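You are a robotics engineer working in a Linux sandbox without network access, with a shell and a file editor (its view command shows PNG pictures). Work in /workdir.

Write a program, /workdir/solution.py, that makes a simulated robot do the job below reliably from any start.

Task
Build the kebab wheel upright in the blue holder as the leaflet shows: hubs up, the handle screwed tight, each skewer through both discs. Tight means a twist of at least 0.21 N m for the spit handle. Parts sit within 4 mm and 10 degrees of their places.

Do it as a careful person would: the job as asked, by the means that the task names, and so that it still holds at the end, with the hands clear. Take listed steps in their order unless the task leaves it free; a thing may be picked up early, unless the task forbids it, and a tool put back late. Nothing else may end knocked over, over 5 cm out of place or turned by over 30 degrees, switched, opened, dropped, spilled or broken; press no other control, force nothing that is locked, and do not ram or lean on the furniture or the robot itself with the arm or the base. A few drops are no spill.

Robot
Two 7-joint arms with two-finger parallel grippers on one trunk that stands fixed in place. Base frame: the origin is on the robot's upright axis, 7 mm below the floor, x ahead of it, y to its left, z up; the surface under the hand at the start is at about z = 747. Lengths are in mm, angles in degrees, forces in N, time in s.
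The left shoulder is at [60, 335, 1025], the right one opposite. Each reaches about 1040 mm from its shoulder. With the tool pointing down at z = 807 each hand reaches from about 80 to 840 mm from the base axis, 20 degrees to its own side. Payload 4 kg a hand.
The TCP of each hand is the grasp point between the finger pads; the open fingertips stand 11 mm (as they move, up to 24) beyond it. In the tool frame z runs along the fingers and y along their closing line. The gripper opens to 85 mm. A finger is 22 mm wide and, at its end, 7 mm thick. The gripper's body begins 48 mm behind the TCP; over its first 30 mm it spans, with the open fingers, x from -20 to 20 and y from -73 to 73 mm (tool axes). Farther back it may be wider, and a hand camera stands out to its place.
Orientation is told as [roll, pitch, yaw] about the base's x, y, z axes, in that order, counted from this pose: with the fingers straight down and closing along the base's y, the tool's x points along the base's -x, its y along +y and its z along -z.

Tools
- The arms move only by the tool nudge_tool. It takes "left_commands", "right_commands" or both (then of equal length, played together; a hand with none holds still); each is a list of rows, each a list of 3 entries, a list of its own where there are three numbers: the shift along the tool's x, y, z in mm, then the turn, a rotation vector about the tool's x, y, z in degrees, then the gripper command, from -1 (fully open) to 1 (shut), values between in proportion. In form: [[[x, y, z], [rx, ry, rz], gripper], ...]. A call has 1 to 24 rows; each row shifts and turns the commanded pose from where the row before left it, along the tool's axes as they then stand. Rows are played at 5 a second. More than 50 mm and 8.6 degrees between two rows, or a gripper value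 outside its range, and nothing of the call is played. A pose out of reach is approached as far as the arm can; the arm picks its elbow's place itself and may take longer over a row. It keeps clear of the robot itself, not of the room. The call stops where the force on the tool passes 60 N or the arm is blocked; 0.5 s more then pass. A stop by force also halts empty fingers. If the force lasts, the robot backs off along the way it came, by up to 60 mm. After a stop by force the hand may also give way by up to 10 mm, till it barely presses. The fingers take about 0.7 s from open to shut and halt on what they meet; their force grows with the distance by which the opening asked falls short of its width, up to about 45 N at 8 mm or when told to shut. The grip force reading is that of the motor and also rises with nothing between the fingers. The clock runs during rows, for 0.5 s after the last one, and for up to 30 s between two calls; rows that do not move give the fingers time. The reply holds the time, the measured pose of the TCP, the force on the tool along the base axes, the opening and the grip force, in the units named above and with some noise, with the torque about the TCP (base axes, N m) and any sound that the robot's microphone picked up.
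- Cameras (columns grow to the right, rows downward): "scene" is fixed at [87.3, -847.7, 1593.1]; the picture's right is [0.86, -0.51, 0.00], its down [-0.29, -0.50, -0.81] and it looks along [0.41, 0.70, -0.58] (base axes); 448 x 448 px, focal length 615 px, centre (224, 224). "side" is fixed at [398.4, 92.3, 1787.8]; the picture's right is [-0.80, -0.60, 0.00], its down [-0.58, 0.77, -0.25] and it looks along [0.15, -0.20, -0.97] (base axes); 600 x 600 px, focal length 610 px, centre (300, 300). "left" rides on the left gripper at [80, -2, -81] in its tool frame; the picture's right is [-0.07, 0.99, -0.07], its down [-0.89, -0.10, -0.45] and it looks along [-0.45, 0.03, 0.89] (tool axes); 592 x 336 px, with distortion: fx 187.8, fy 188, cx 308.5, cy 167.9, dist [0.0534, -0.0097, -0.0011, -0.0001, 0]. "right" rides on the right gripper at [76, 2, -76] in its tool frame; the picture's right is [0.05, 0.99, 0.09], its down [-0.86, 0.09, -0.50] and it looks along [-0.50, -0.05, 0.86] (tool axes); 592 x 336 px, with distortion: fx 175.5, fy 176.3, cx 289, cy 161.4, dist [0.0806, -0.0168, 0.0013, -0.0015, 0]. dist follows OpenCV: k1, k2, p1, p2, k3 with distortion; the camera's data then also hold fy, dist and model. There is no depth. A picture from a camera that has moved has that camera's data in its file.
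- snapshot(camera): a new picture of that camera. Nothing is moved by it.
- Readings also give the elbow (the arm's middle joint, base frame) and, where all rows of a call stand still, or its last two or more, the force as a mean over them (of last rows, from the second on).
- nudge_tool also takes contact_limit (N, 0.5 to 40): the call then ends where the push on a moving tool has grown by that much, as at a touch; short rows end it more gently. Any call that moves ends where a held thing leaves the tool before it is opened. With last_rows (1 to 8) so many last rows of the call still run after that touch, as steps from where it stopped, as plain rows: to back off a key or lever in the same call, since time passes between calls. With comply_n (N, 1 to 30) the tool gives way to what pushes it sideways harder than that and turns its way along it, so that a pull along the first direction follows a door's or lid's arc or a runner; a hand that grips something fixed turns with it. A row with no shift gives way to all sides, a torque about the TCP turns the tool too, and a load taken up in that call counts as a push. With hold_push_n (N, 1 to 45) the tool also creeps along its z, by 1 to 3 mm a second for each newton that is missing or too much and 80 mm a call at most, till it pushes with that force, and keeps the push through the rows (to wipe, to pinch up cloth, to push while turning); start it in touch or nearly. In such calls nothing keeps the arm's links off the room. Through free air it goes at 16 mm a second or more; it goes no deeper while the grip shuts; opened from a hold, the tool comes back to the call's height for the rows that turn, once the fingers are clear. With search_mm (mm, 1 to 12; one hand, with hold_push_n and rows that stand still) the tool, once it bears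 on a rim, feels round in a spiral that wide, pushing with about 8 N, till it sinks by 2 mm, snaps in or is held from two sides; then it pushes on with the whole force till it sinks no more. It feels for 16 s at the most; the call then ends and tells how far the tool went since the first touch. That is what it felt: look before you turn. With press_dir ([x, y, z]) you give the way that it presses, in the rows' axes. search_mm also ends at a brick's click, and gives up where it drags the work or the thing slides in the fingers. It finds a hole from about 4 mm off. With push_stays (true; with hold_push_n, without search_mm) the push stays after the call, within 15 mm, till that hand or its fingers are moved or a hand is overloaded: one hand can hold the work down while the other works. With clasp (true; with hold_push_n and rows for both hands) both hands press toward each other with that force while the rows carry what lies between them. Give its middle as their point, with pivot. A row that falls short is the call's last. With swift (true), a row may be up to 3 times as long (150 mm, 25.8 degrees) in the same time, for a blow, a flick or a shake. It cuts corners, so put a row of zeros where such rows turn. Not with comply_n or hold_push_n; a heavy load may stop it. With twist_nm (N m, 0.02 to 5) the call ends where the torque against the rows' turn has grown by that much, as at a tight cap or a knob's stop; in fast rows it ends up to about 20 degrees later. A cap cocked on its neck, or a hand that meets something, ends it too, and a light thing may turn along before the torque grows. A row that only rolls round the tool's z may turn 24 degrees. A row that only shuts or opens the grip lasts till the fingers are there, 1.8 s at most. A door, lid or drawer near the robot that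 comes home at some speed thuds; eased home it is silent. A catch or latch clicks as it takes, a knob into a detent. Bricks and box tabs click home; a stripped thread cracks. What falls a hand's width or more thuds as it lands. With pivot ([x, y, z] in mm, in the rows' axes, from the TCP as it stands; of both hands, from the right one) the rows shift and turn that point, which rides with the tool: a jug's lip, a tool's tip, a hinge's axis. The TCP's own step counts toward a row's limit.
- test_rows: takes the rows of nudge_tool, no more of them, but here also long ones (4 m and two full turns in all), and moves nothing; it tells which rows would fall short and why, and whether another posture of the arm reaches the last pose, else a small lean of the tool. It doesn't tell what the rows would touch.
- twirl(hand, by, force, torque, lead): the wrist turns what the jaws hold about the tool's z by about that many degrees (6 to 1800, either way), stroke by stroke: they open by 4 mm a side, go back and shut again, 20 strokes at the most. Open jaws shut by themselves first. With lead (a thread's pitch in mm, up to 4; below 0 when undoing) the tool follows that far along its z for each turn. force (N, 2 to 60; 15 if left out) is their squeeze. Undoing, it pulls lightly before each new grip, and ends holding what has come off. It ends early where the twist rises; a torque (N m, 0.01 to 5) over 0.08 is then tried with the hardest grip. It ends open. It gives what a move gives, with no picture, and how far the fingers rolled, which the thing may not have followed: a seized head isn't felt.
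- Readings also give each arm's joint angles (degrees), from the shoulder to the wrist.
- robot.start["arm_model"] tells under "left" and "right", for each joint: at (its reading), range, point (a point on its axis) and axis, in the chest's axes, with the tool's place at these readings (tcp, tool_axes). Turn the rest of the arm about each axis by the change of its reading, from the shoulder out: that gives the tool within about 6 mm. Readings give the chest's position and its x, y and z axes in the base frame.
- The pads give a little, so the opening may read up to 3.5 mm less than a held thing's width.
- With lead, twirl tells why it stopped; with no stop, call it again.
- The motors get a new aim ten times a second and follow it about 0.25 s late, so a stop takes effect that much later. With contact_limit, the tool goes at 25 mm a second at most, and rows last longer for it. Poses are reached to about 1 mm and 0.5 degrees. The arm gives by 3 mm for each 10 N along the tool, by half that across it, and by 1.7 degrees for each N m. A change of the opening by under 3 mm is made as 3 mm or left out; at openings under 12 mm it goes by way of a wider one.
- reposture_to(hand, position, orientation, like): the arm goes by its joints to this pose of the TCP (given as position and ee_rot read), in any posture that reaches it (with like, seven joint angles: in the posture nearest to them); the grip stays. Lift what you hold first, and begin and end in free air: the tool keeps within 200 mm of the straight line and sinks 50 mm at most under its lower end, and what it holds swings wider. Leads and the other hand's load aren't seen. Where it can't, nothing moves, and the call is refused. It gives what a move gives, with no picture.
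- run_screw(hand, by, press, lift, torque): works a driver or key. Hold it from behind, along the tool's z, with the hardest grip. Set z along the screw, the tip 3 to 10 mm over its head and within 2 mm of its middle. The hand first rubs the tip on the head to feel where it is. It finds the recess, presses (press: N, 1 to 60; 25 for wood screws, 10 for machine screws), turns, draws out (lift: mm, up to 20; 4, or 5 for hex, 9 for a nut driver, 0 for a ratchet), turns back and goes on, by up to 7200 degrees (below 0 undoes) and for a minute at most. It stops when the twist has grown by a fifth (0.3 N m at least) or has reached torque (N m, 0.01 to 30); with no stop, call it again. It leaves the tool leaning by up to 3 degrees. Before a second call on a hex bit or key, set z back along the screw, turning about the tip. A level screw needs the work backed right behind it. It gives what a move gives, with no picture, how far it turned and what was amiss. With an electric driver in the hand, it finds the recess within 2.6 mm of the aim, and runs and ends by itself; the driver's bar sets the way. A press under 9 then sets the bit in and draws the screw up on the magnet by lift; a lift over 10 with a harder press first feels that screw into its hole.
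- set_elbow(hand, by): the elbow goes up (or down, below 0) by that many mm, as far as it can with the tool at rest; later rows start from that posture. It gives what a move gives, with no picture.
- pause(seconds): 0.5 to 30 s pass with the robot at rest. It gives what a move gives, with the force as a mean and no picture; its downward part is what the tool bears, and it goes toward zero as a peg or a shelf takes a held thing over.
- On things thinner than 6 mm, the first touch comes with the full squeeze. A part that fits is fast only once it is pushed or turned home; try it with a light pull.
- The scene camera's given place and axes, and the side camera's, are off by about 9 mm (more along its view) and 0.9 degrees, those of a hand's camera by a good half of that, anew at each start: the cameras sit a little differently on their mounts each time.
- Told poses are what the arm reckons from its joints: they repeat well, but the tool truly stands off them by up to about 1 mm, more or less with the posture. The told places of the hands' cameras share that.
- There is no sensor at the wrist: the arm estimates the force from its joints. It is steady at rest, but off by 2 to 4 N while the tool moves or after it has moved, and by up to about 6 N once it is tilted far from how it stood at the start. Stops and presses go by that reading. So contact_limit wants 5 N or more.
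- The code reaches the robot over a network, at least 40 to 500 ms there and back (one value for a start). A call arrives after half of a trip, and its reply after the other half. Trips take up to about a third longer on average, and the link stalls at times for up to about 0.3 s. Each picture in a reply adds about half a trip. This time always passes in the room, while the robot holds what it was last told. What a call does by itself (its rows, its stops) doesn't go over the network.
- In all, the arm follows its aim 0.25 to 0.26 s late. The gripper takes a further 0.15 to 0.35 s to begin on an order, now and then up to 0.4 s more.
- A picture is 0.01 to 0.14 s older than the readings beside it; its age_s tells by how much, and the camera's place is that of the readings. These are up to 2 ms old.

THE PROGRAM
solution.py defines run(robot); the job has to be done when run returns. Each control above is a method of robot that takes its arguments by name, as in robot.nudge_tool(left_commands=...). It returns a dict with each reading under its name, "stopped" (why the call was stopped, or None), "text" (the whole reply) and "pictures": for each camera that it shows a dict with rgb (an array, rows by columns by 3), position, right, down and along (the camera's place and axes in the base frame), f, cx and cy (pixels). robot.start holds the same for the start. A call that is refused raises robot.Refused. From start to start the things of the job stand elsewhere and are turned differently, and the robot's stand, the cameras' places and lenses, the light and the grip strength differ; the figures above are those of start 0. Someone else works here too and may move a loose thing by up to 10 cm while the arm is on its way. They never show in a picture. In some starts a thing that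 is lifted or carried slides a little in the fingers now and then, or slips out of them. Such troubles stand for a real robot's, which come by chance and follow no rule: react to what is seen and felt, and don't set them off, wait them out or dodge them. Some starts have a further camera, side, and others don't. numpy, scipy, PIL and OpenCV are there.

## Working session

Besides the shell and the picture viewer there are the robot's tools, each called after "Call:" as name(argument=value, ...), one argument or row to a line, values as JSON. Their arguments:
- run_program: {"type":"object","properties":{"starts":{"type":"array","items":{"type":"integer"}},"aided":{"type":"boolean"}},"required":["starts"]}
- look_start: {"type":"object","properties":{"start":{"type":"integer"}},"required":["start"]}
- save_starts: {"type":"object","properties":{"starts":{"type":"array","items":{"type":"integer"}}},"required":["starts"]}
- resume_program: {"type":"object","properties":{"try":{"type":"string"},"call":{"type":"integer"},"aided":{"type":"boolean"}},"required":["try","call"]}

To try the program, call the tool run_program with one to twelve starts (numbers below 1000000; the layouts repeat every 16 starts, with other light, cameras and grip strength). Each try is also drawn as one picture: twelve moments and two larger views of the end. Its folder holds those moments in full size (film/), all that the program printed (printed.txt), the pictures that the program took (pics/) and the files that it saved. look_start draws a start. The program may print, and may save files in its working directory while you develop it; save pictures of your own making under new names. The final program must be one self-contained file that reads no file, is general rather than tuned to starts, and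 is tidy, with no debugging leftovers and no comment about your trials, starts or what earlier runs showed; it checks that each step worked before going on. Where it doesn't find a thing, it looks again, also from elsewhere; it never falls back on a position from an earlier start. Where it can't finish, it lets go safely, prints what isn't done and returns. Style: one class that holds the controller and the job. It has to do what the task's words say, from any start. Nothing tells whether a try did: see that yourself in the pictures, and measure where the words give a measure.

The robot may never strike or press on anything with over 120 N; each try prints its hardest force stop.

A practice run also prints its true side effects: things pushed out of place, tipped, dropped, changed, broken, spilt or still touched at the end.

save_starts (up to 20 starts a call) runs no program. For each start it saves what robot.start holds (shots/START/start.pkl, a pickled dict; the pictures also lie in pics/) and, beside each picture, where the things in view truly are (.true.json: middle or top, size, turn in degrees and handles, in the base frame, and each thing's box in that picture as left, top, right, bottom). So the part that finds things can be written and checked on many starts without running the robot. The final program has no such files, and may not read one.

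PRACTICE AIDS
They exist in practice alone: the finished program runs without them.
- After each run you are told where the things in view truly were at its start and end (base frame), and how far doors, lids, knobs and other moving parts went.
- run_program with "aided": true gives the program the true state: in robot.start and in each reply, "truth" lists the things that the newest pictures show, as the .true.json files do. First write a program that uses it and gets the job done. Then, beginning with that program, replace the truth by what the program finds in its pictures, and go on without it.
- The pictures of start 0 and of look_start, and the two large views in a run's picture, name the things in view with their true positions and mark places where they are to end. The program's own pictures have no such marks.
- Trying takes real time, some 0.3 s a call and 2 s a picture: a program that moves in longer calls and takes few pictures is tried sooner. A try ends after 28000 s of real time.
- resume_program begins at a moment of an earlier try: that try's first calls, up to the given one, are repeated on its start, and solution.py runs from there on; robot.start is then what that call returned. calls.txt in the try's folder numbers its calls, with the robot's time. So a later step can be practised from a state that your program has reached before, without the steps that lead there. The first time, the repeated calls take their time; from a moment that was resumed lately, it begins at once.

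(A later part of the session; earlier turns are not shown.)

```bash
cd /workdir && cat src/d_vision.py
```

```text
# ---------------------------------------------------------------- vision

QUARTER_TURN = np.array([[0, 1], [-1, 0]])
DIRECTIONS = 8
CLEAR = 0.24


def lens(picture):
    return np.array([[picture["f"], 0, picture["cx"]], [0, picture.get("fy", picture["f"]), picture["cy"]], [0, 0, 1]])


def told_place(picture):
    return frame(picture["position"], picture["along"], picture["right"])


def view_of(picture, arm, stances):
    """A hand camera's picture without distortion, with where both hands stood."""
    matrix, size = lens(picture), picture["rgb"].shape[1::-1]
    source = cv2.initUndistortRectifyMap(matrix, np.array(picture.get("dist", np.zeros(5)), float), None, matrix,
                                         size, cv2.CV_32FC2)[0]
    rgb = cv2.remap(picture["rgb"], source, None, cv2.INTER_CUBIC, borderMode=cv2.BORDER_REPLICATE)
    stances[arm.name].pose = told_place(picture) @ inv(arm.told_mount)
    framed = np.pad(((source > 3) & (source < np.array(size) - 4)).all(2)[3:-3, 3:-3], 3)
    return Record(rgb=rgb, framed=framed, lens=matrix, hand=arm.name, mount=arm.mount, stances=stances, maps={})


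def camera(view):
    return view.stances[view.hand].pose @ view.mount.pose


def placed(view, thing):
    """The thing's pose when the view was taken; a held thing's own pose is in the tool frame."""
    return view.stances[thing.hand].pose @ thing.pose if thing.hand else thing.pose


def project(view, points):
    rays = moved(inv(camera(view)), points) @ view.lens.T
    return rays[..., :2] / np.maximum(rays[..., 2:], 1)


def pixel_index(view, pixels):
    height, width = view.framed.shape
    return (np.clip(pixels[..., 1] + 0.5, 0, height - 1).astype(np.int32) * width
            + np.clip(pixels[..., 0] + 0.5, 0, width - 1).astype(np.int32))


def sample(image, pixels):
    return cv2.remap(image, pixels.astype(np.float32), None, cv2.INTER_CUBIC, borderMode=cv2.BORDER_REPLICATE)


def blurred(image, sigma):
    return cv2.GaussianBlur(image.astype(np.float32), (0, 0), sigma)


def kept(function):
    """Computes a map of a view only once."""
    def lookup(view, *how):
        key = function.__name__, how
        if key not in view.maps:
            view.maps[key] = function(view, *how)
        return view.maps[key]
    return lookup


@kept
def light(view):
    return blurred((view.rgb / 255) ** 2.2, 0.6)


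@kept
def uncovered(view):
    """The pixels that show the room and not a hand."""
    mask = view.framed.astype(np.uint8)
    for stance in view.stances.values():
        for body in gripper(stance.opening).solids:
            corners = moved(stance.pose, body.corners)
            ahead = moved(inv(camera(view)), corners)[:, 2] > 8
            if ahead.mean() > 0.7:
                hull = cv2.convexHull(project(view, corners[ahead]).astype(np.int32))
                cv2.fillConvexPoly(mask, hull, 0)
    return cv2.erode(mask, np.ones((9, 9), np.uint8)).astype(np.float32)


@kept
def edge_maps(view, slack):
    """For each direction, how much more than by chance there is an edge within slack pixels."""
    image = blurred(np.log(view.rgb + 40.0), 0.9)
    dx, dy = (cv2.Sobel(image, cv2.CV_32F, *order, scale=1 / 8) for order in ((1, 0), (0, 1)))
    dx, dy = (d + 1.5 * (d - d.mean(2, keepdims=True)) for d in (dx, dy))
    slopes = [norm(dx * np.cos(a) + dy * np.sin(a), axis=2) for a in np.arange(DIRECTIONS) * np.pi / DIRECTIONS]
    maps = []
    for index, slope in enumerate(slopes):
        strength = np.maximum(slope - 1.5 * slopes[index - DIRECTIONS // 2] - 0.008, 0)
        strength = strength / (cv2.dilate(strength, np.ones((5, 5))) + 0.04)
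        strength = cv2.dilate(strength, cv2.getStructuringElement(cv2.MORPH_ELLIPSE, (2 * slack + 1,) * 2))
        maps.append((strength - cv2.blur(strength, (25, 25))) * view.framed)
    return np.array(maps, np.float32).ravel()


@kept
def colour_map(view, colour):
    """From 0 to 1, how well each pixel suits a colour, judged against the bench's own."""
    image = blurred(view.rgb, 0.8) + 4
    bench = np.median(image[uncovered(view) > 0], 0)
    red, green, blue = np.moveaxis(np.log(image), 2, 0)
    warmth, bench_warmth = red - blue, np.log(bench[0] / bench[2])
    shade = np.log(image.max(2) / bench.max())
    suits = {"blue": -warmth / 0.3 - 0.5,
             "steel": np.minimum(2.2 - 3 * abs(warmth) / max(bench_warmth, 0.3), 3 * shade + 2.5),
             "brass": np.minimum((warmth - bench_warmth) / 0.3, (green - blue) / 0.25 - 1.2),
             "black": np.minimum(-2.5 * shade - 1, 2.5 - 3 * abs(warmth)),
             "maroon": np.minimum((red - green - np.log(bench[0] / bench[1])) / 0.1, -3 * shade)}[colour]
    return (np.clip(suits, 0, 1) * uncovered(view)).astype(np.float32).ravel()


def hidden(eye, points, blockers):
    """Which points are covered from the eye by (solids, pose, margin) blockers."""
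    covered = np.zeros(len(points), bool)
    for solids, pose, margin in blockers:
        back = inv(pose)
        local = moved(back, points)
        origin = moved(back, eye)
        rays = origin - local
        for body in solids:
            nearest = np.clip(((body.centre - local) * rays).sum(1) / (rays * rays).sum(1), 0, 1)
            near = ~covered & (norm(local + nearest[:, None] * rays - body.centre, axis=1) < body.radius + margin)
            if near.any() and outside(body, origin) > 12:
                depth = margin - local[near] @ body.planes[:, :3].T - body.planes[:, 3]
                rate = rays[near] @ body.planes[:, :3].T + 1e-9
                covered[near] = np.where(rate < 0, depth / rate, 0).max(1, initial=0) \
                    < np.where(rate > 0, depth / rate, 1).min(1, initial=1)
    return covered


def contour(view, model, pose, most, blockers=None):
    """Up to so many points of the model's edges as the view sees them, their pixels and normals."""
    eye = camera(view)[:3, 3]
    rays = moved(inv(pose), eye) - model.points
    first, second = (np.einsum("ij,ij->i", rays, face) > 0 for face in (model.first, model.second))
    chosen = np.flatnonzero((first != second) | (model.sharp & first))
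    chosen = chosen[np.linspace(0, len(chosen) - 1, min(most, len(chosen))).astype(int)]
    points = moved(pose, model.points[chosen])
    if blockers is not None:
        seen = view.framed.ravel()[pixel_index(view, project(view, points))]
        seen[seen] = ~hidden(eye, points[seen], [(model.solids, pose, -0.05), *blockers])
        chosen, points = chosen[seen], points[seen]
    pixels = project(view, points)
    normals = unit(project(view, points + 0.1 * model.tangents[chosen] @ pose[:3, :3].T) - pixels) @ QUARTER_TURN
    return points, pixels, normals


def blockers_of(view, thing, things):
    """All that may cover the thing in the view."""
    if thing.kind is OPEN_PADS:
        return []
    return [(other.kind.solids, placed(view, other), -0.3) for other in things if other is not thing] \
        + [(gripper(stance.opening).solids, stance.pose, 2.0) for stance in view.stances.values()]


def edge_strengths(view, index, normals, slack):
    direction = np.round(np.arctan2(normals[:, 1], normals[:, 0]) / np.pi * DIRECTIONS).astype(int) % DIRECTIONS
    return edge_maps(view, slack)[index + direction * view.framed.size]


def scores(view, model, pose, offsets, slack, most, blockers=None):
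    """How well the view shows the model at the pose plus each offset, and what share of it is in sight."""
    points, _, normals = contour(view, model, pose, most, blockers)
    to_pixels = (view.lens @ inv(camera(view))[:3]).astype(np.float32)
    steps = (offsets @ to_pixels[:, :3].T).astype(np.float32)

    def indices(spots):
        rays = steps[:, None] + (spots @ to_pixels[:, :3].T + to_pixels[:, 3]).astype(np.float32)
        return pixel_index(view, rays[..., :2] / np.maximum(rays[..., 2:], 1))

    index = indices(points)
    sight = uncovered(view).ravel()[index] if blockers is None else np.ones(index.shape, np.float32)
    score = (edge_strengths(view, index, normals, slack) * sight).sum(1) / most
    if model.colour:
        weight = 0.25 if slack else 0.08
        score += weight * colour_map(view, model.colour)[indices(moved(pose, model.spots))].mean(1)
    return score, sight.sum(1) / most


def distinct(model, found, count, apart):
    """The best of the (score, pose) pairs, without those that lie close to a better one."""
    chosen, marks = [], np.full((1, 2, 3), np.inf)
    for score, pose in sorted(found, key=lambda item: -item[0]):
        ends = moved(pose, [0 * Z, model.length * Z])
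        if len(chosen) < count and norm(marks - ends, axis=2).max(1).min() > apart:
            chosen.append((score, pose))
            marks = np.vstack([marks, [ends]])
    return chosen


def snap(views, thing, things, poses, offsets, slack=1, count=1, most=240):
    """The thing's likeliest (score, pose) pairs among the poses and offsets, which are given in its parent frame."""
    total, sight = np.zeros((2, len(poses), len(offsets)))
    for view in views:
        parent = view.stances[thing.hand].pose if thing.hand else np.eye(4)
        blockers = None if things is None else blockers_of(view, thing, things)
        for index, pose in enumerate(poses):
            score, share = scores(view, thing.kind, parent @ pose, offsets @ parent[:3, :3].T, slack, most, blockers)
            total[index] += score
            sight[index] += share
    found = [(row[index], shift(offsets[index]) @ pose)
             for row, pose in zip(total / (sight + 1), poses) for index in np.argsort(-row)[:8]]
    return distinct(thing.kind, found, count, 5)


def best_views(views, point, count):
    return sorted(views, key=lambda view: norm(camera(view)[:3, 3] - point)
                  + 400 * (1 - uncovered(view).ravel()[pixel_index(view, project(view, point))]))[:count]


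def proposals(views, model, low, high, floor, count):
    """The likeliest things of a kind that rest on the bench between two corners."""
    tile, step = (60, 3) if len(model.rests) == 1 else (180, 5)
    offsets, found = grid(*[np.arange(-tile / 2, tile / 2, step)] * 2, [0]), []
    for centre in grid(*(np.arange(a + tile / 2, b + tile / 2, tile) for a, b in zip(low, high)), [floor]):
        nearest = best_views(views, centre, 4)
        for pose in shift(centre) @ np.array(model.rests):
            score, sight = np.sum([scores(view, model, pose, offsets, 1, 48) for view in nearest], 0)
            score /= sight + 1
            found += [(score[index], shift(offsets[index]) @ pose) for index in np.argsort(-score)[:12]]
    things = [Record(kind=model, pose=pose, hand=None) for _, pose in distinct(model, found, 8 * count, 20)]
    yaws = np.unique(np.array([-1, 0, 1]) * norm(turn_of(model.rests[:2][-1] @ inv(model.rests[0]))) / 3)
    for thing in things:
        poses = [turn(Z * yaw, middle(thing)) @ thing.pose for yaw in yaws]
        thing.score, thing.pose = snap(views, thing, None, poses, grid(*[np.arange(-12, 12.1, 1.5)] * 2, [0]), 0)[0]
    return sorted(things, key=lambda thing: -thing.score)[:count]


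def edges_near(view, pixels, normals, reach):
    """For each pixel the way to the likeliest edge along its normal, and that edge's clearness from 0 to 1."""
    if reach > 4:
        slides = grid(*[range(-reach, reach + 1)] * 2)
        slide = slides[edge_strengths(view, pixel_index(view, pixels + slides[:, None]), normals, 1).sum(1).argmax()]
        way, clearness = edges_near(view, pixels + slide, normals, 3)
        return way + normals @ slide, clearness
    steps = np.arange(-reach - 1, reach + 1.01, 0.5)
    lines = pixels[:, None] + steps[:, None] * normals[:, None]
    left, middle, right = (sample(light(view), lines + side * (normals @ QUARTER_TURN)[:, None])
                           for side in (-1.2, 0, 1.2))
    profile = (left + middle + right) / 3
    gain = (np.maximum(profile.mean(1, keepdims=True), 0) + 0.015) ** -0.7
    slope = norm((profile[:, 2:] - profile[:, :-2]) * gain, axis=2)
    sideways = norm((left - right)[:, 2:-2] * gain, axis=2) / 2.4
    before, at, after = slope[:, :-2], slope[:, 1:-1], slope[:, 2:]
    strength = np.maximum(at - sideways - 0.015, 0) * ((at >= after) & (at > before))
    clear = strength / (strength + 0.06)
    best = np.arange(len(pixels)), (clear * np.exp(-0.5 * (steps[2:-2] / (0.6 * reach)) ** 2)).argmax(1)
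    fraction = 0.25 * (before[best] - after[best]) / np.minimum(before[best] - 2 * at[best] + after[best], -1e-6)
    return steps[2:-2][best[1]] + np.clip(fraction, -0.3, 0.3), clear[best]


def agreement(views, thing, things):
    """From 0 to 1, how much of the thing's visible outline lies on clear edges."""
    clear = [np.zeros(15)]
    for view in views:
        _, pixels, normals = contour(view, thing.kind, placed(view, thing), 300, blockers_of(view, thing, things))
        if len(pixels):
            way, clearness = edges_near(view, pixels, normals, 2)
            clear.append(clearness * np.exp(-0.5 * (way / 0.7) ** 2))
    return np.concatenate(clear).mean()


def tint(views, thing, things):
    """From 0 to 1, how well the thing has its kind's colour where it is in sight."""
    suits = [[0]]
    for view in views:
        spots = moved(placed(view, thing), thing.kind.spots)
        index = pixel_index(view, project(view, spots))
        seen = (uncovered(view).ravel()[index] > 0) & ~hidden(camera(view)[:3, 3], spots, blockers_of(view, thing, things))
        suits.append(colour_map(view, thing.kind.colour)[index[seen]])
    return np.concatenate(suits).mean()


def bore_shade(views, handle, things):
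    """From 0 to 1, how much darker the middle of the handle's foot is than the face round it."""
    spots = moved(handle.pose, np.vstack([ring(1.5, -0.3, 12), ring(8, -0.3, 12)]))
    shades, weights = [0], [1e-3]
    for view in views:
        eye, pixels = camera(view)[:3, 3], project(view, spots)
        if moved(inv(handle.pose), eye)[2] < 0 and view.framed.ravel()[pixel_index(view, pixels)].all() \
                and not hidden(eye, spots, blockers_of(view, handle, things)).any():
            inner, outer = sample(light(view), pixels.reshape(2, 12, 2)).sum(2)
            shades.append(1 - inner.mean() / np.percentile(outer, 30))
            weights.append((np.linalg.svd(pixels[12:] - pixels.mean(0))[1].min() / 20) ** 4)
    return np.average(shades, weights=weights)


def loosely(holder, give, twist, pivot=None):
    """An unknown for fit: a pose that may shift and turn by about so much along its parent's axes."""
    spread = np.maximum(np.r_[np.broadcast_to(give, 3), np.broadcast_to(twist, 3)], 1e-3)
    pivot = holder.pose[:3, 3] if pivot is None else pivot
    return Record(holder=holder, start=holder.pose, pivot=np.array(pivot, float), spread=spread, change=np.zeros(6))


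def fit(views, fitted, things, unknowns, reaches=(3, 2, 2)):
    """Adjusts the unknown poses (of things, hands and camera mounts) till the outlines lie on edges."""
    stiffness = np.concatenate([unknown.spread for unknown in unknowns]) ** -2.0
    state = np.concatenate([unknown.change for unknown in unknowns])
    for reach in reaches:
        slopes, ways, weights = [np.zeros((0, len(state)))], [[]], [[]]
        for view, thing in itertools.product(views, fitted):
            if thing.kind is OPEN_PADS and (thing.hand != view.hand or view.stances[view.hand].opening < 84):
                continue
            points, pixels, normals = contour(view, thing.kind, placed(view, thing), 500,
                                              blockers_of(view, thing, things))
            if not len(points):
                continue
            pull = np.column_stack([((project(view, points + 0.1 * axis) - pixels) * normals).sum(1) * 10
                                    for axis in (X, Y, Z)])
            stance, rows = view.stances[view.hand], np.zeros((len(points), len(state)))
            for index, unknown in enumerate(unknowns):
                holder = unknown.holder
                sign = (holder is thing) + (holder is view.stances.get(thing.hand)) \
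                    - (holder is stance) - (holder is view.mount)
                if sign:
                    parent = view.stances[holder.hand].pose if holder.hand else np.eye(4)
                    lever = moved(inv(parent), points) - unknown.pivot - state[6 * index:6 * index + 3]
                    local = sign * pull @ parent[:3, :3]
                    rows[:, 6 * index:6 * index + 6] = np.hstack([local, np.radians(np.cross(lever, local))])
            way, clearness = edges_near(view, pixels, normals, reach)
            slopes.append(rows)
            ways.append(way)
            weights.append(clearness ** 2 * np.minimum(norm(pull, axis=1), 1.5))
        slopes, ways, weights = np.vstack(slopes), np.concatenate(ways), np.concatenate(weights)
        step = np.zeros(len(state))
        for _ in range(6):
            trust = weights / (1 + ((ways - slopes @ step) / (reach / 4)) ** 2)
            step = np.linalg.solve((slopes.T * trust) @ slopes + np.diag(stiffness),
                                   slopes.T @ (trust * ways) - stiffness * state)
        state += step
        for unknown, change in zip(unknowns, state.reshape(-1, 6)):
            unknown.change = change.copy()
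            unknown.holder.pose = shift(change[:3]) @ turn(change[3:], unknown.pivot) @ unknown.start


def refit(views, thing, things, poses, leeway):
    """Fits the thing from each of the poses, and returns (clearness, pose) pairs; leeway makes its unknown."""
    results = []
    for thing.pose in poses:
        fit(views, [thing], things, [leeway(thing)], (4, 3, 2, 2))
        results.append((agreement(views, thing, things) + 0.15 * (tint(views, thing, things) - 0.7), thing.pose))
    return results


def patches(views, model, things, low, high):
    """Clouds of points between two corners that have a kind's colour and belong to no known thing."""
    points = grid(*(np.arange(a, b, 5) for a, b in zip(low, high)))
    votes, sight = np.zeros((2, len(points)))
    for view in views:
        index = pixel_index(view, project(view, points))
        votes += colour_map(view, model.colour)[index]
        sight += uncovered(view).ravel()[index]
    votes /= sight + 1
    points, votes = points[votes > 0.25], votes[votes > 0.25]
    free = clearance(np.pad(points, [(0, 0), (0, 1)])[:, None], things) > 2
    points, votes, clouds = points[free], votes[free] - (points[free, 2] - low[2]) / 1000, []
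    while len(points) and len(clouds) < 10:
        near = norm(points - points[votes.argmax()], axis=1) < 50
        clouds.append(points[near & (votes > 0.8 * votes.max())])
        points, votes = points[~near], votes[~near]
    return clouds


def home_in(views, thing, poses, spreads, chance):
    """Improves poses of a thing that may lie in any attitude by ever smaller random turns; the best come first."""
    heart, offsets = thing.kind.spots.mean(0), grid(*[[-2, -1, 0, 1, 2]] * 3)
    for spread in spreads:
        tries = [pose @ turn(chance.normal(0, spread, 3) * bool(index), heart)
                 for pose in poses for index in range(300 // len(poses))]
        poses = [pose for _, pose in snap(views, thing, None, tries, offsets * (1 + spread / 4), count=12, most=80)]
    return poses


def poses_on(views, model, cloud, chance, count=20000):
    """Of many random poses that touch a cloud of points, those with the most spots on the kind's colour."""
    poses = np.tile(np.eye(4), (count, 1, 1))
    poses[:, :3, :3] = Rotation.from_quat(chance.normal(size=(count, 4))).as_matrix()
    spots = model.spots @ poses[:, :3, :3].transpose(0, 2, 1)
    poses[:, :3, 3] = chance.choice(cloud, count) - spots[range(count), chance.integers(len(model.spots), size=count)]
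    spots += poses[:, None, :3, 3]
    votes = sum(colour_map(view, model.colour)[pixel_index(view, project(view, spots))].sum(1) for view in views)
    return poses[np.argsort(-votes)[:300]]
```

```bash
cd /workdir && cat src/e_ctrl.py src/f_find.py
```

```text
# ---------------------------------------------------------------- the controller and the job

BENCH_GUESS = 742.0
LEFT_WALL = 545.0
HEADROOM, BLIND_HEADROOM = 85.0, 225.0
TIGHT, WELL_TIGHT = 0.21, 0.31
MOST_STEPS, MOST_SETBACKS = 50, 9
WORKSPACE = (220, -450), (940, 450)
SURVEY = [(430, 250, 280, 0), (560, 60, 260, 90), (680, 200, 260, 180), (650, 260, 260, 270)]
SURVEY_OFFSETS = [(0, 0, 0), (-60, 50, 30), (-30, -70, 50)]


class Trouble(Exception):
    """A step did not go as planned."""


class NoWay(Trouble):
    """No free way was found; nothing has moved."""


class KebabWheel:
    outlooks = outlooks()

    def __init__(self, robot):
        self.robot = robot
        self.reading = robot.start
        x, _, z = self.reading["chest axes"]
        chest = frame(self.reading["chest position"], z, x)
        self.arms = [Record(name=name, side=side, links=linkage(robot.start["arm_model"][name], chest),
                            opening=FULLY_OPEN, load=None) for name, side in (("left", 1), ("right", -1))]
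        for arm in self.arms:
            picture = robot.start["pictures"][arm.name]
            arm.told_mount = inv(self.tool(arm)) @ told_place(picture)
            arm.mount = Record(pose=arm.told_mount, hand=arm.name)
            arm.lens, arm.size = lens(picture), np.array(picture["rgb"].shape[1::-1])
            arm.home = shift([470, arm.side * 370, BENCH_GUESS + 330]) @ leaning(180 + arm.side * 35, 0)
        self.bench = BENCH_GUESS
        self.headroom = BLIND_HEADROOM
        self.things = []
        self.holder = self.rod = self.sleeve = self.handle = None
        self.discs, self.skewers, self.parts = [], [], []
        self.bore_known = self.inspected = False
        self.twist = 0.0
        self.setbacks = 0
        self.chance = np.random.default_rng(0)

    # ------------------------------------------------------------ readings

    def tool(self, arm):
        pose = shift(self.reading[arm.name + "_position"])
        pose[:3, :3] = Rotation.from_euler("xyz", self.reading[arm.name + "_ee_rot"], degrees=True).as_matrix()
        return pose @ turn(Y * 180)

    def joints(self, arm):
        return np.array(self.reading[arm.name + "_joint angles"], float)

    def width(self, arm):
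        return float(np.clip(self.reading[arm.name + "_gripper_width"], 0, FULLY_OPEN))

    def other(self, arm):
        return self.arms[arm is self.arms[0]]

    def look(self, *arms):
        """Views from these hands' cameras, with both hands at rest."""
        stances = {arm.name: Record(pose=self.tool(arm), opening=round(self.width(arm)), hand=None)
                   for arm in self.arms}
        return [view_of(self.robot.snapshot(camera=arm.name)["pictures"][arm.name], arm, stances) for arm in arms]

    # ------------------------------------------------------------ moving

    def limbs(self, arm, joints):
        """Balls along the upper arm and the forearm."""
        points = forward(arm.links, joints)[1]
        line = np.vstack([np.linspace(points[1], points[3], 7)[2:], np.linspace(points[3], points[5], 8)[1:]])
        return np.column_stack([line, np.full(len(line), 56.0)])

    def balls(self, arm, opening=None):
        """Balls that cover the hand, in its tool frame: empty at that opening, or else as it is, with its load."""
        balls = gripper(round(opening or arm.opening or self.width(arm))).balls
        if opening is None and arm.load:
            balls = np.vstack([balls, *carried([arm.load.pose], arm.load.kind.balls)])
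        return balls

    def room(self, arm, balls, ignore=(), extra=()):
        """For sets of balls, the gap to the things and the other arm, and the gap to the bench."""
        other = self.other(arm)
        things = [thing for thing in self.things if not thing.hand and thing not in ignore]
        hand = [Record(kind=gripper(round(self.width(other))), pose=self.tool(other))]
        if other.load:
            hand.append(Record(kind=other.load.kind, pose=self.tool(other) @ other.load.pose))
        gaps = [clearance(balls, [*things, *extra]), clearance(balls, hand) - 14,
                (LEFT_WALL - balls[..., 1] - balls[..., 3]).min(-1)]
        bulk = balls[:, balls[0, :, 3] > 3.5]
        for limb in self.limbs(other, self.joints(other)):
            gaps.append((norm(bulk[..., :3] - limb[:3], axis=-1) - bulk[..., 3]).min(-1) - limb[3] - 14)
        return np.min(gaps, 0), (balls[..., 2] - balls[..., 3]).min(-1) - self.bench

    def costs(self, arm, chains, opening=None, need=1.0, above=1.0, **scene):
        """How awkward and how tight each chain of tool poses is; infinite where it can't be done.

        After setbacks the costs are blurred, so that other ways get their turn.
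        """
        balls = self.balls(arm, opening)
        lows = (chains[..., 2, :3] @ balls[:, :3].T + chains[..., 2, 3:] - balls[:, 3]).min((1, 2))
        costs = np.where(lows < self.bench + above, np.inf, strain(arm.links, chains).max(1))
        able = np.flatnonzero(np.isfinite(costs))
        for batch in np.array_split(able, len(able) // 50 + 1) if len(able) else ():
            gaps = self.room(arm, carried(chains[batch].reshape(-1, 4, 4), balls), **scene)[0]
            gaps = gaps.reshape(len(batch), -1).min(1)
            costs[batch] += np.where(gaps < need, np.inf, 20 / np.clip(gaps, 1, 25))
        return costs + self.setbacks * self.chance.random(len(costs))

    def passable(self, arm, start, joints, path, then=()):
        """The joint angles along a path if the arm can follow it and keeps its distance, less so near the ends."""
        poses = np.array([start, *through([start, *path], stride=13, swing=4)])
        steps = np.arange(len(poses))
        for gaps, want, rate in zip(self.room(arm, carried(poses, self.balls(arm))), (14, self.headroom), (0.7, 4)):
            if (gaps < np.minimum(want, np.minimum(gaps[0] + rate * steps, gaps[-1] + rate * steps[::-1])) - 2).any():
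                return None
        angles = postures(arm.links, joints, [*path, *then])
        if angles and np.min(self.room(arm, np.array([self.limbs(arm, q) for q in angles[::-2]]))) > 0:
            return angles
        return None

    def route(self, arm, chain, detours=0):
        """A free path to the start of a chain of poses: straight, over what is in the way, or by random stations."""
        stations = [([self.tool(arm)], self.joints(arm))]
        for attempt in range(detours + 1):
            if attempt:
                before, joints = stations[self.chance.integers(len(stations))]
                station = within_reach(arm.links, shift(self.chance.normal([-20, 0, 30], 60)) @ before[-1]
                                       @ turn(self.chance.normal(0, [25, 25, 50])))
                path = glide(before[-1], station)
                angles = np.isfinite(self.costs(arm, station[None, None], need=14, above=self.headroom)[0]) \
                    and self.passable(arm, before[-1], joints, path)
                if not angles:
                    continue
                stations.append((before + path, angles[-1]))
            before, joints = stations[-1]
            for rise, long_way in itertools.product(range(0, 351, 150 if attempt else 50),
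                                                    windings(arm.links, joints, chain)):
                path = arch(arm.links, before[-1], chain[0], rise, long_way)
                if self.passable(arm, before[-1], joints, path, through(chain)):
                    return before[1:] + path
        return None

    def play(self, arm, path, rest=2, **options):
        """Plays the poses as rows and waits so many rows more. Returns why it stopped early, if it did."""
        grip = float(1 - 2 * arm.opening / FULLY_OPEN)
        poses = [self.tool(arm), *path]
        poses += poses[-1:] * rest
        steps = [inv(a) @ b for a, b in zip(poses, poses[1:])]
        rows = [[step[:3, 3].round(3).tolist(), turn_of(step).round(4).tolist(), grip] for step in steps]
        for first in range(0, len(rows), 24):
            self.reading = self.robot.nudge_tool(**{arm.name + "_commands": rows[first:first + 24]}, **options)
            if arm.load and self.width(arm) < arm.load.width - 8:
                raise self.lose(self.unload(arm), "slipped out of the fingers")
            if self.reading["stopped"]:
                return self.reading["stopped"]
            if "out of reach" in self.reading["text"]:
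                raise Trouble(f"the {arm.name} hand fell short of its way")
        return None

    def follow(self, arm, path, **options):
        stop = self.play(arm, path, **options)
        if stop:
            raise Trouble(stop)

    def settle(self, arm, goal, tolerance=0.6, tries=3):
        """Takes up what is left of the way to a goal close by."""
        for _ in range(tries):
            error = inv(self.tool(arm)) @ goal
            if norm(error[:3, 3]) < tolerance and norm(turn_of(error)) < tolerance / 2:
                return
            self.follow(arm, glide(self.tool(arm), goal, stride=6, swing=2))

    def go(self, arm, chains, costs=(0,), most=25):
        """Goes to the start of the cheapest chain of poses that has a free way, and returns its index."""
        order = [index for index in np.argsort(costs)[:most] if np.isfinite(costs[index])]
        for index, detours in [(index, 0) for index in order] + [(index, 80) for index in order[:4]]:
            path = self.route(arm, chains[index], detours)
            if path:
                self.follow(arm, path)
                return index
        raise NoWay(f"the {arm.name} hand has no free way")

    def set_opening(self, arm, opening):
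        arm.opening = float(np.clip(opening, 0, FULLY_OPEN))
        self.play(arm, [], rest=2)

    def park(self, arm):
        """Takes the empty hand home and opens it, and unwinds the arm if it has wound itself up."""
        if norm(self.tool(arm)[:3, 3] - arm.home[:3, 3]) > 15:
            self.go(arm, [[arm.home]])
        if abs(self.joints(arm) - EASY_POSTURE).max() > 35:
            with suppress(self.robot.Refused):
                self.reading = self.robot.reposture_to(hand=arm.name, position=self.reading[arm.name + "_position"],
                                                       orientation=self.reading[arm.name + "_ee_rot"], like=EASY_POSTURE)
        if arm.opening < FULLY_OPEN:
            self.set_opening(arm, FULLY_OPEN)

    def park_both(self):
        for arm in sorted(self.arms, key=lambda arm: -self.tool(arm)[2, 3]):
            with suppress(NoWay):
                self.park(arm)
        for arm in self.arms:
            self.park(arm)

    # ------------------------------------------------------------ finding things

    def overview(self, offset):
        """Views of the whole bench from above, with both cameras turned all ways."""
        views = []
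        self.park_both()
        for arm in self.arms:
            for x, y, height, roll in SURVEY:
                goal = shift(np.add([x, arm.side * y, self.bench + height], offset)) @ leaning(180 + arm.side * roll, 0)
                chains = np.array([[within_reach(arm.links, shift(Z * rise) @ goal)] for rise in (0, 50)])
                with suppress(NoWay):
                    self.go(arm, chains, self.costs(arm, chains, need=15) + [0, 100])
                    views += self.look(arm)
            self.park(arm)
        return views

    def calibrate(self, views):
        """Finds the holder, and from it and the hands' own finger pads where the cameras truly sit."""
        pads = [Record(kind=OPEN_PADS, pose=np.eye(4), hand=arm.name) for arm in self.arms]
        for arm, pad in zip(self.arms, pads):
            offsets = grid(*[range(-15, 16)] * 2, range(-30, 31, 2)) @ arm.mount.pose[:3, :3].T
            (_, seen), = snap([view for view in views if view.hand == arm.name], pad, [], [pad.pose], offsets)
            arm.mount.pose = inv(seen) @ arm.mount.pose
        before = [arm.mount.pose for arm in self.arms]
        for holder in proposals(views, HOLDER, *WORKSPACE, self.bench, 4):
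            unknowns = [loosely(holder, 10, [0, 0, 5])] + [loosely(arm.mount, 2, 0.5) for arm in self.arms]
            fit(views, [holder, *pads], [], unknowns, (12, 8, 5, 3, 2))
            if agreement(views, holder, []) > 0.35:
                self.holder, self.things, self.bench = holder, [holder], holder.pose[2, 3]
                return pads, unknowns
            for arm, mount in zip(self.arms, before):
                arm.mount.pose = mount
        raise Trouble("the holder is not to be seen")

    def find(self, views, model, count=1):
        """So many things of a kind as they are laid out, or trouble."""
        found = []
        for thing in proposals(views, model, *WORKSPACE, self.bench, 2 * count + 4):
            fit(views, [thing], self.things, [loosely(thing, [3, 3, 0.3], [0, 0, 5], middle(thing))], (4, 3, 2, 2))
            found.append((agreement(views, thing, self.things), thing.pose))
        things = [Record(kind=model, pose=pose, hand=None, views=views, place=None, haunts=[])
                  for clearness, pose in distinct(model, found, count, 50) if clearness > 0.27]
        if len(things) < count:
            raise Trouble(f"the {model.name} is not to be seen")
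        self.things += things
        return things

    def take_stock(self, views):
        """Finds all the things of the job in the views."""
        pads, unknowns = self.calibrate(views)
        self.find(views, LEAFLET)
        rack, = self.find(views, RACK)
        rack.kind = BLOCK
        self.skewers = [Record(kind=SKEWER, pose=rack.pose @ shift(slot), hand=None, views=views, place=None, haunts=[])
                        for slot in SLOTS]
        self.things += self.skewers
        self.discs = sorted(self.find(views, DISC, 2), key=lambda disc: norm(middle(disc) - middle(self.holder)))
        self.sleeve, = self.find(views, SLEEVE)
        unknowns += [loosely(thing, 3, [0, 0, 3]) for thing in self.discs] + [loosely(self.sleeve, 3, 0)]
        fit(views, [self.holder, *pads, *self.discs, self.sleeve], self.things, unknowns)
        self.bench = np.mean([thing.pose[2, 3] for thing in (self.holder, *self.discs)])
        self.rod, = self.find(views, ROD)
        self.handle, = self.find(views, HANDLE)
        for model, part in (PEG, self.sleeve), (CRADLE, self.rod):
            pose = shift([*middle(part)[:2], self.bench]) @ turn(Z * heading(part.pose[:, 2]))
            self.things.append(Record(kind=model, pose=pose, hand=None))
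        for skewer in self.skewers:
            self.measure(skewer, [])
        self.parts = [self.rod, self.discs[0], self.sleeve, self.discs[1], self.handle, *self.skewers]

    def survey(self):
        views = []
        for offset in SURVEY_OFFSETS:
            views += self.overview(offset)
            try:
                self.take_stock(views)
                return
            except Trouble as trouble:
                self.things, missing = [], trouble
        raise missing

    def measure(self, part, views):
        """Refines where a part rests, and returns how clearly the new views show it there."""
        twist = [1.5, 1.5, 0] if upright(part.pose) and not part.kind.period else [0, 0, 4]
        part.views = part.views[-9:] + views
        fit(part.views, [part], self.things, [loosely(part, [2, 2, 1], twist, middle(part))])
        return agreement(views, part, self.things)

    def in_the_way(self, arm, ignore):
        """What may block the view of the arm's camera."""
        other = self.other(arm)
        return [(thing.kind.solids, thing.pose, 2) for thing in self.things if not thing.hand and thing not in ignore] \
            + [(gripper(round(self.width(other))).solids, self.tool(other), 0)]

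    def vantages(self, arm, spots, dislike, extra, ignore):
        """Poses from which the hand's camera sees the spots, and their costs; dislike rates directions to it."""
        poses, aims = self.outlooks
        centre, poses = np.mean(spots, 0), poses.copy()
        poses[:, :3, 3] = centre - np.einsum("nij,nj->ni", poses[:, :3, :3], moved(arm.mount.pose, aims))
        eyes = poses @ arm.mount.pose
        seen = np.einsum("nki,nij->nkj", spots - eyes[:, None, :3, 3], eyes[:, :3, :3])
        offside = abs(seen[..., :2] / np.maximum(seen[..., 2:], 1) - [0, -0.12]) / [0.85, 0.5]
        costs = strain(arm.links, poses) + dislike(unit(eyes[:, :3, 3] - centre)) + aims[:, 2] / 40 \
            + 2 * offside.max((1, 2)) ** 6 + norm(turn_of(poses @ inv(self.tool(arm))), axis=1) / 150
        best = np.argsort(costs + 100 * (poses[:, 2, 3] < self.bench + HEADROOM))[:500]
        poses, eyes, blockers = poses[best], eyes[best], self.in_the_way(arm, ignore)
        costs = costs[best] + self.costs(arm, poses[:, None], FULLY_OPEN, need=15, above=HEADROOM - 5, extra=extra)
        for index in np.flatnonzero(np.isfinite(costs)):
            costs[index] += 15 * hidden(eyes[index, :3, 3], spots, blockers).mean()
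        return poses, costs

    def watch(self, arms, spots, dislike, extra=(), ignore=()):
        """Brings one of these hands' cameras to where it has a good view of the spots, and returns that arm."""
        choices = {arm: self.vantages(arm, np.array(spots), dislike, extra, ignore) for arm in arms}
        arm = min(arms, key=lambda arm: choices[arm][1].min())
        self.go(arm, choices[arm][0][:, None], choices[arm][1], 60)
        return arm

    def examine(self, spots, parts, count=2):
        """Close views of the spots, which lie in these parts, from several sides."""
        views, centre = [], spots.mean(0)

        def dislike(rays):
            return sum(10 * (rays @ unit(camera(view)[:3, 3] - centre)) ** 2 for view in views) \
                + ((rays[:, 2] - 0.65) / 0.25) ** 2

        for _ in range(count):
            arm = self.watch(self.arms, spots, dislike, ignore=parts)
            views += self.look(arm)
            self.park(arm)
        return views

    def find_bore(self):
        """Looks at the handle's free ends to learn which one has the bore."""
        handle, shades = self.handle, []
        for _ in range(2):
            handle.pose = end_over_end(handle)
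            if not upright(handle.pose):
                slant = unit(0.8 * Z - handle.pose[:3, 2])
                arm = self.watch(self.arms, moved(handle.pose, ring(6, -1, 4)), lambda rays: 25 * (1 - rays @ slant),
                                 ignore=[handle])
                if self.measure(handle, self.look(arm)) < CLEAR:
                    raise self.lose(handle, "is no longer where it was")
                self.park(arm)
            shades.append(0.3 if upright(handle.pose) else bore_shade(handle.views, handle, self.things))
        if max(shades) < 0.25:
            raise Trouble("the handle's bore is not to be seen")
        if shades[0] > shades[1]:
            handle.pose = end_over_end(handle)
        self.bore_known = True

    def lose(self, part, why):
        """Forgets where the part is, and returns the trouble to raise."""
        self.things.remove(part)
        part.place, self.headroom = None, BLIND_HEADROOM
        self.bore_known &= part is not self.handle
        return Trouble(f"the {part.kind.name} {why}")

    def weigh(self, views, part, poses):
        """Fits a lost part from each pose. Returns the results that leave room for all known things, the best first."""
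        others = [thing for thing in self.things if thing is not part]
        found = refit(views, part, others, poses, lambda part: loosely(part, 3, 5, middle(part)))
        return distinct(part.kind, [
            (clearness, pose) for clearness, pose in found if moved(pose, part.kind.points)[:, 2].min() > self.bench - 8
            and all(norm(middle(twin) - moved(pose, Z * part.kind.length / 2)) > 10
                    for twin in others if twin.kind is part.kind)], 3, 30)

    def clues(self, views, part, low, high):
        """Where the views suggest a lost part: where it came from or was going to, or on patches of its colour."""
        poses = []
        for place in part.haunts:
            offsets = grid([-2, 0, 2], [-2, 0, 2], np.arange(-8, place.travel + 3, 2))
            poses.append(snap(views, part, self.things, [seat_of(place)], offsets)[0][1])
        for cloud in patches(views, part.kind, self.things, [*low, self.bench + 3], [*high, self.bench + 240]):
            nearest = best_views(views, cloud.mean(0), 5)
            poses += home_in(nearest, part, poses_on(nearest, part.kind, cloud, self.chance), (12, 12, 6, 3),
                             self.chance)[:2]
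        return [pose for _, pose in self.weigh(views, part, poses)]

    def confirm(self, part, pose):
        """Has a close look at whether the part lies there, and measures it if so."""
        part.pose, self.headroom = pose, HEADROOM
        stand_in = Record(kind=part.kind, pose=pose, hand=None)
        self.things.append(stand_in)
        try:
            part.views = self.examine(moved(pose, part.kind.spots), [stand_in])
        finally:
            self.things.remove(stand_in)
        poses = home_in(part.views, part, [pose, end_over_end(part)], (10, 5, 2), self.chance)
        for clearness, part.pose in self.weigh(part.views, part, [pose, *poses[:5]])[:1]:
            if clearness > 0.3:
                self.things.append(part)
                return True
        self.headroom = BLIND_HEADROOM
        return False

    def refind(self, part):
        """Looks for a part that has been moved or has fallen: round where it was last, then all over the bench."""
        last, views = middle(part)[:2], []
        for offset, reach in zip(SURVEY_OFFSETS, (170, 350, 600)):
            views += self.overview(offset)
            if any(self.confirm(part, pose) for pose in self.clues(views, part, last - reach, last + reach)):
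                if part is self.sleeve and part.pose[2, 2] < 0:
                    part.pose = end_over_end(part)
                part.place = next((place for place in part.haunts if place.targets and sits(part, place)), None)
                return
        raise Trouble(f"the {part.kind.name} is not to be found")
```

```bash
cd /workdir && cat src/g_hand.py; ls dev runs
```

```text
    # ------------------------------------------------------------ following parts by sight

    def leeway(self, thing):
        """How far a thing may be off since it was last seen, as an unknown for fit."""
        if thing.hand:
            return loosely(thing, [3, 0.7, 3], [2, 4, 2], thing.pinch)
        if thing is self.holder:
            return loosely(thing, 0.7, 0)
        if thing is self.rod:
            return loosely(thing, [0.7, 0.7, 1], 1, moved(thing.pose, Z * 20))
        return loosely(thing, [2, 2, 1], [1, 1, 5 if thing.kind is DISC else 0.3], middle(thing))

    def track(self, views, thing):
        """Follows a thing that may have slid in the fingers, rolled or swung. Returns whether it has."""
        steps, before = np.arange(-27, 28, 1.5), thing.pose
        (stayed, _), = refit(views, thing, self.things, [before], self.leeway)
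        found = [(max(stayed + 0.04, 0.3), before)]
        if thing.hand or stayed < 0.42:
            axis, pivot = (Y, thing.pinch) if thing.hand else (Z, middle(thing))
            offsets = grid(*([0] if along else steps for along in axis))
            rivals = snap(views, thing, self.things, [turn(axis * swing, pivot) @ before for swing in steps], offsets,
                          count=5)
            found += refit(views, thing, self.things, [pose for _, pose in rivals], self.leeway)
        (_, thing.pose), = distinct(thing.kind, found, 1, 0)
        return thing.pose is not before

    def sight(self, arm, targets):
        """Measures the held part, if any, and the targets with both cameras."""
        other = self.other(arm)
        views, fitted = self.look(arm, other), targets + [arm.load] * bool(arm.load)
        for thing in fitted:
            if thing.hand or thing.kind in (DISC, HANDLE) or not upright(thing.pose):
                self.track(views, thing)
        unknowns = [*map(self.leeway, fitted), loosely(views[0].stances[other.name], 0.5, 0.03)]
        fit(views, fitted, self.things, unknowns, (4, 3, 2, 2))
        return views

    # ------------------------------------------------------------ picking up

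    def placing_costs(self, part, place):
        """For each arm and hold, how hard it is to put the part in the place."""
        table = np.full((2, len(HOLDS[part.kind])), np.inf)
        for (row, arm), (column, way) in itertools.product(enumerate(self.arms), enumerate(HOLDS[part.kind])):
            dislike = way.dislike if place.targets else min(way.dislike, 5)
            if np.isfinite(dislike):
                chains = lower_to(seat_of(place) @ way.poses, place.travel)
                costs = self.costs(arm, chains, way.width + LET_GO, ignore=[part])
                table[row, column] = dislike + next((costs[i] for i in np.argsort(costs)[:6] if np.isfinite(costs[i])
                                                     and windings(arm.links, self.joints(arm), chains[i])), np.inf)
        return table

    def threaded(self, part, pose):
        """How far the part, in a pose, has to be drawn along its axis to come free of what it stands in."""
        if not upright(pose) or pose[2, 3] + part.kind.length < self.bench + 70:
            return 0
        lifts = np.arange(0, 250, 5)
        balls = carried([pose @ shift(Z * lift) for lift in lifts], part.kind.balls)
        return lifts[np.argmax(clearance(balls, [thing for thing in self.things if thing is not part]) > 6)]

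    def grasps(self, part, pose, placing, extra=()):
        """The grasps by which the part can be taken from a pose and placed, the best first."""
        origin, options = anywhere(pose, self.threaded(part, pose)), []
        for row, column in np.argwhere(np.isfinite(placing)):
            arm, way = self.arms[row], HOLDS[part.kind][column]
            costs = self.costs(arm, reach_for(origin, way.poses), way.width + part.kind.slack,
                               ignore=[part], extra=extra) + placing[row, column]
            options += [Record(cost=cost, arm=arm, pose=grasp, width=way.width, origin=origin)
                        for cost, grasp in zip(costs, way.poses) if np.isfinite(cost)]
        return sorted(options, key=lambda option: option.cost)

    def hardship(self, *how):
        return min([grasp.cost for grasp in self.grasps(*how)], default=np.inf)

    def approach(self, part, placing):
        """Brings a hand in front of the part for the best grasp that has a free way, and returns that grasp."""
        for grasp in self.grasps(part, part.pose, placing)[:30]:
            arm = grasp.arm
            arm.opening = grasp.width + part.kind.slack
            path = self.route(arm, reach_for(grasp.origin, grasp.pose))
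            if path:
                self.set_opening(arm, arm.opening)
                self.follow(arm, path)
                return grasp
            arm.opening = FULLY_OPEN
        return None

    def take(self, part, grasp, place):
        """Looks at the part once more, grips it and lifts it clear, to go to a place."""
        arm, views = grasp.arm, self.look(grasp.arm)
        if not grasp.origin.travel and self.track(views, part):
            part.views = []
        if self.measure(part, views) < CLEAR or not sits(part, grasp.origin, 6):
            raise self.lose(part, "is no longer where it was")
        part.haunts = [anywhere(part.pose, grasp.origin.travel), place]
        start, near, grasping, lifted = reach_for(part.haunts[0], grasp.pose)
        self.follow(arm, through([self.tool(arm), start, near @ shift(-Z * 10)], stride=10), rest=0)
        self.play(arm, glide(self.tool(arm), grasping, stride=5), contact_limit=10)
        if norm(self.tool(arm)[:3, 3] - grasping[:3, 3]) < 4:
            self.set_opening(arm, 0)
        if abs(self.width(arm) - grasp.width) > 4:
            self.set_opening(arm, grasp.width + part.kind.slack)
            self.follow(arm, glide(self.tool(arm), start, stride=8))
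            raise self.lose(part, "was not between the fingers")
        part.pose, part.hand, arm.load = inv(self.tool(arm)) @ part.pose, arm.name, part
        part.width, part.pinch = grasp.width, Z * (fingertip(grasp.width) - 7)
        part.pose = shift(-Y * moved(part.pose @ grasp.pose, part.pinch)[1]) @ part.pose
        self.follow(arm, glide(self.tool(arm), lifted, stride=8), contact_limit=18)
        if not grasp.origin.travel:
            ways = [Z, -lifted[:3, 2]] + [toward(azimuth, 15) for azimuth in range(0, 360, 45)]
            exits = np.array([[shift(way * length) @ lifted for length in (10, 20, 30, 40)] for way in ways])
            costs = self.costs(arm, exits)
            if np.isfinite(costs.min()):
                self.follow(arm, list(exits[np.argmin(costs - 2 * np.dot(ways, Z))]))

    def free_spots(self, part):
        """Poses in which the part could rest on the bench, well clear of all else."""
        rests = [pose for rest in part.kind.attitudes for pose in turned(rest, 1 if upright(rest) else 360, 45)]
        spots = grid(range(360, 641, 40), range(-60, 341, 40), [self.bench])
        others, poses = [thing for thing in self.things + self.future_wheel() if thing is not part], []
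        for rest in rests:
            balls = carried([shift(spot) @ rest for spot in spots], part.kind.balls[::4] + [0, 0, 0, 55])
            costs = norm(spots - middle(part), axis=1) + abs(spots[:, 0] - 500) - 8 * clearance(balls, others)
            poses += [shift(spot) @ rest for spot in spots[np.argsort(costs)[:3]]]
        return poses

    def shift_aside(self, part, placing):
        """Puts the part down where it can be taken as it has to be held."""
        wheel = self.future_wheel()
        for pose in sorted(self.free_spots(part), key=lambda pose: self.hardship(part, pose, placing, wheel))[:15]:
            grasp = self.approach(part, self.placing_costs(part, anywhere(pose)))
            if grasp:
                self.take(part, grasp, anywhere(pose))
                self.put(grasp.arm, anywhere(pose))
                return
        raise Trouble(f"no hand can take the {part.kind.name}")

    def install(self, part, place):
        """Takes the part in a hold that suits the place, if need be after moving it, and puts it there."""
        for _ in range(3):
            placing = self.placing_costs(part, place)
            if np.isinf(placing).all():
                break
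            grasp = self.approach(part, placing)
            if grasp:
                self.take(part, grasp, place)
                self.put(grasp.arm, place)
                return
            self.shift_aside(part, placing)
            self.park_both()
        raise Trouble(f"no hand can bring the {part.kind.name} to its place")

    # ------------------------------------------------------------ putting in place

    def unload(self, arm):
        part = arm.load
        part.pose, part.hand, part.views, arm.load = self.tool(arm) @ part.pose, None, [], None
        return part

    def let_go(self, arm):
        self.set_opening(arm, self.unload(arm).width + LET_GO)
        with suppress(Trouble):
            self.follow(arm, glide(self.tool(arm), self.tool(arm) @ shift(-Z * 45), stride=9))

    def bring(self, arm, place):
        """Holds the part over its place, with the other hand's camera looking on from the side."""
        part, seat = arm.load, seat_of(place)
        spots = seat[:3, 3] + np.outer([20, place.travel + 2, place.travel + 12, place.travel + 45], Z)
        chains = lower_to(spun(seat, part.kind) @ inv(part.pose), place.travel)
        eyes, blockers = (chains[:, 0] @ arm.mount.pose)[:, :3, 3], self.in_the_way(arm, place.targets)
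        costs = self.costs(arm, chains, part.width + LET_GO, need=-2, above=-2)
        index = self.go(arm, chains, costs + [hidden(eye, spots[1:], blockers).sum() for eye in eyes])
        own = unit((eyes[index] - seat[:3, 3])[:2])
        self.watch([self.other(arm)], spots,
                   lambda rays: 10 * (unit(rays[:, :2]) @ own) ** 2 + ((rays[:, 2] - 0.45) / 0.2) ** 2,
                   [Record(kind=gripper(round(part.width + LET_GO)), pose=pose) for pose in chains[index]], [self.rod])

    def over(self, arm, place):
        """The held part's nearest pose on its seat, the way up from there, and how far up that way the part is."""
        held = self.tool(arm) @ arm.load.pose
        seat = matching(seat_of(place), held, arm.load.kind)
        up = seat[:3, 2] if place.travel else Z
        return seat, up, (held - seat)[:3, 3] @ up

    def line_up(self, arm, place, dither):
        """Brings the held part by sight to just above where it enters its place."""
        part, level = arm.load, place.travel + 7
        for attempt in range(5):
            self.sight(arm, place.targets)
            seat, up, height = self.over(arm, place)
            aligned = seat @ dither @ inv(part.pose)
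            error = inv(self.tool(arm) @ part.pose) @ shift(up * height) @ seat @ dither
            if abs(height - level) < 4 and norm(error[:3, 3]) < 1.2 + attempt / 4 and norm(turn_of(error)[:2]) < 2:
                break
            self.settle(arm, shift(up * max(height, level)) @ aligned, 1.2, 1)
            self.play(arm, glide(self.tool(arm), shift(up * level) @ aligned, stride=6), contact_limit=9)
        self.settle(arm, shift(up * (level - 3)) @ aligned)

    def lower(self, arm, place, push):
        """Lowers the held part till it meets so much force, and returns how far it then is from its seat."""
        _, up, height = self.over(arm, place)
        levels = [height]
        while levels[-1] > -6:
            levels.append(levels[-1] - (7 if 12 < levels[-1] < place.travel - 8 else 2.5))
        touched = self.play(arm, [shift(up * (level - height)) @ self.tool(arm) for level in levels[1:]],
                            contact_limit=push)
        if not touched or abs(self.over(arm, place)[2]) > SEATED:
            self.sight(arm, place.targets)
        return self.over(arm, place)[2]

    def insert(self, arm, place):
        """Lowers the held part onto its seat; where it catches, it is drawn back and offered a little differently."""
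        for attempt, spin in enumerate((0, 0, 6, -6, 14, -14, 24, -24)):
            aside = np.r_[self.chance.normal(0, 1, 2), 0] * (attempt > 1)
            self.line_up(arm, place, shift(aside) @ turn(Z * spin * bool(arm.load.kind in (ROD, DISC))))
            for push in 9, 12, 15:
                height = self.lower(arm, place, push + attempt)
                if height < SEATED + 2 * (not place.travel):
                    return
                if height > place.travel - 4:
                    break
            above = shift(self.over(arm, place)[1] * max(place.travel + 7 - height, 7)) @ self.tool(arm)
            self.follow(arm, glide(self.tool(arm), above, stride=6), contact_limit=25)
        raise Trouble(f"the {arm.load.kind.name} doesn't go into its place")

    def put(self, arm, place):
        """Puts the held part in the place, lets go, and checks that it stays."""
        part = arm.load
        self.bring(arm, place)
        self.insert(arm, place)
        self.let_go(arm)
        part.pose = matching(seat_of(place), part.pose, part.kind)
        part.views = self.sight(arm, [*place.targets, part])
        if agreement(part.views, part, self.things) < 0.2 or place.targets and not sits(part, place):
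            raise self.lose(part, "is not seen in its place")
        part.place = place if place.targets else None
dev:
base0.py
cal1.pkl
cal1.py
cal2.pkl
cal2.py
cal5.pkl
crop.py
dump.py
ed.py
fake.py
fo.py
h_full.py
h_stack.py
h_state.py
h_survey.py
h_x1.py
h_x2.py
h_x3.py
h_x4.py
kin0.py
log.py
mont.py
mont2.py
off.py
par.sh
rec.py
state.py
summ.py
summ2.py
t1.py
t2.py
t3.py
t4.py
t5.py
t6.py
t7.py
t_sweep.py
tf.py
tq.py
v1.py
vis0.py
vis1.py
worlds.pkl

runs:
002_start5
003_start0
004_start1
005_start0
005_start1
005_start10
005_start11
005_start2
005_start3
005_start4
005_start5
005_start6
005_start7
005_start8
005_start9
006_start0
006_start1
006_start4
006_start5
007_start1
008_start1
009_start1
009_start7
009_start8
009_start9
010_start1
011_start1
012_start1
013_start1
013_start10
013_start11
013_start5
013_start7
014_start7
015_start7
016_start0
016_start1
016_start10
016_start2
016_start4
016_start8
```

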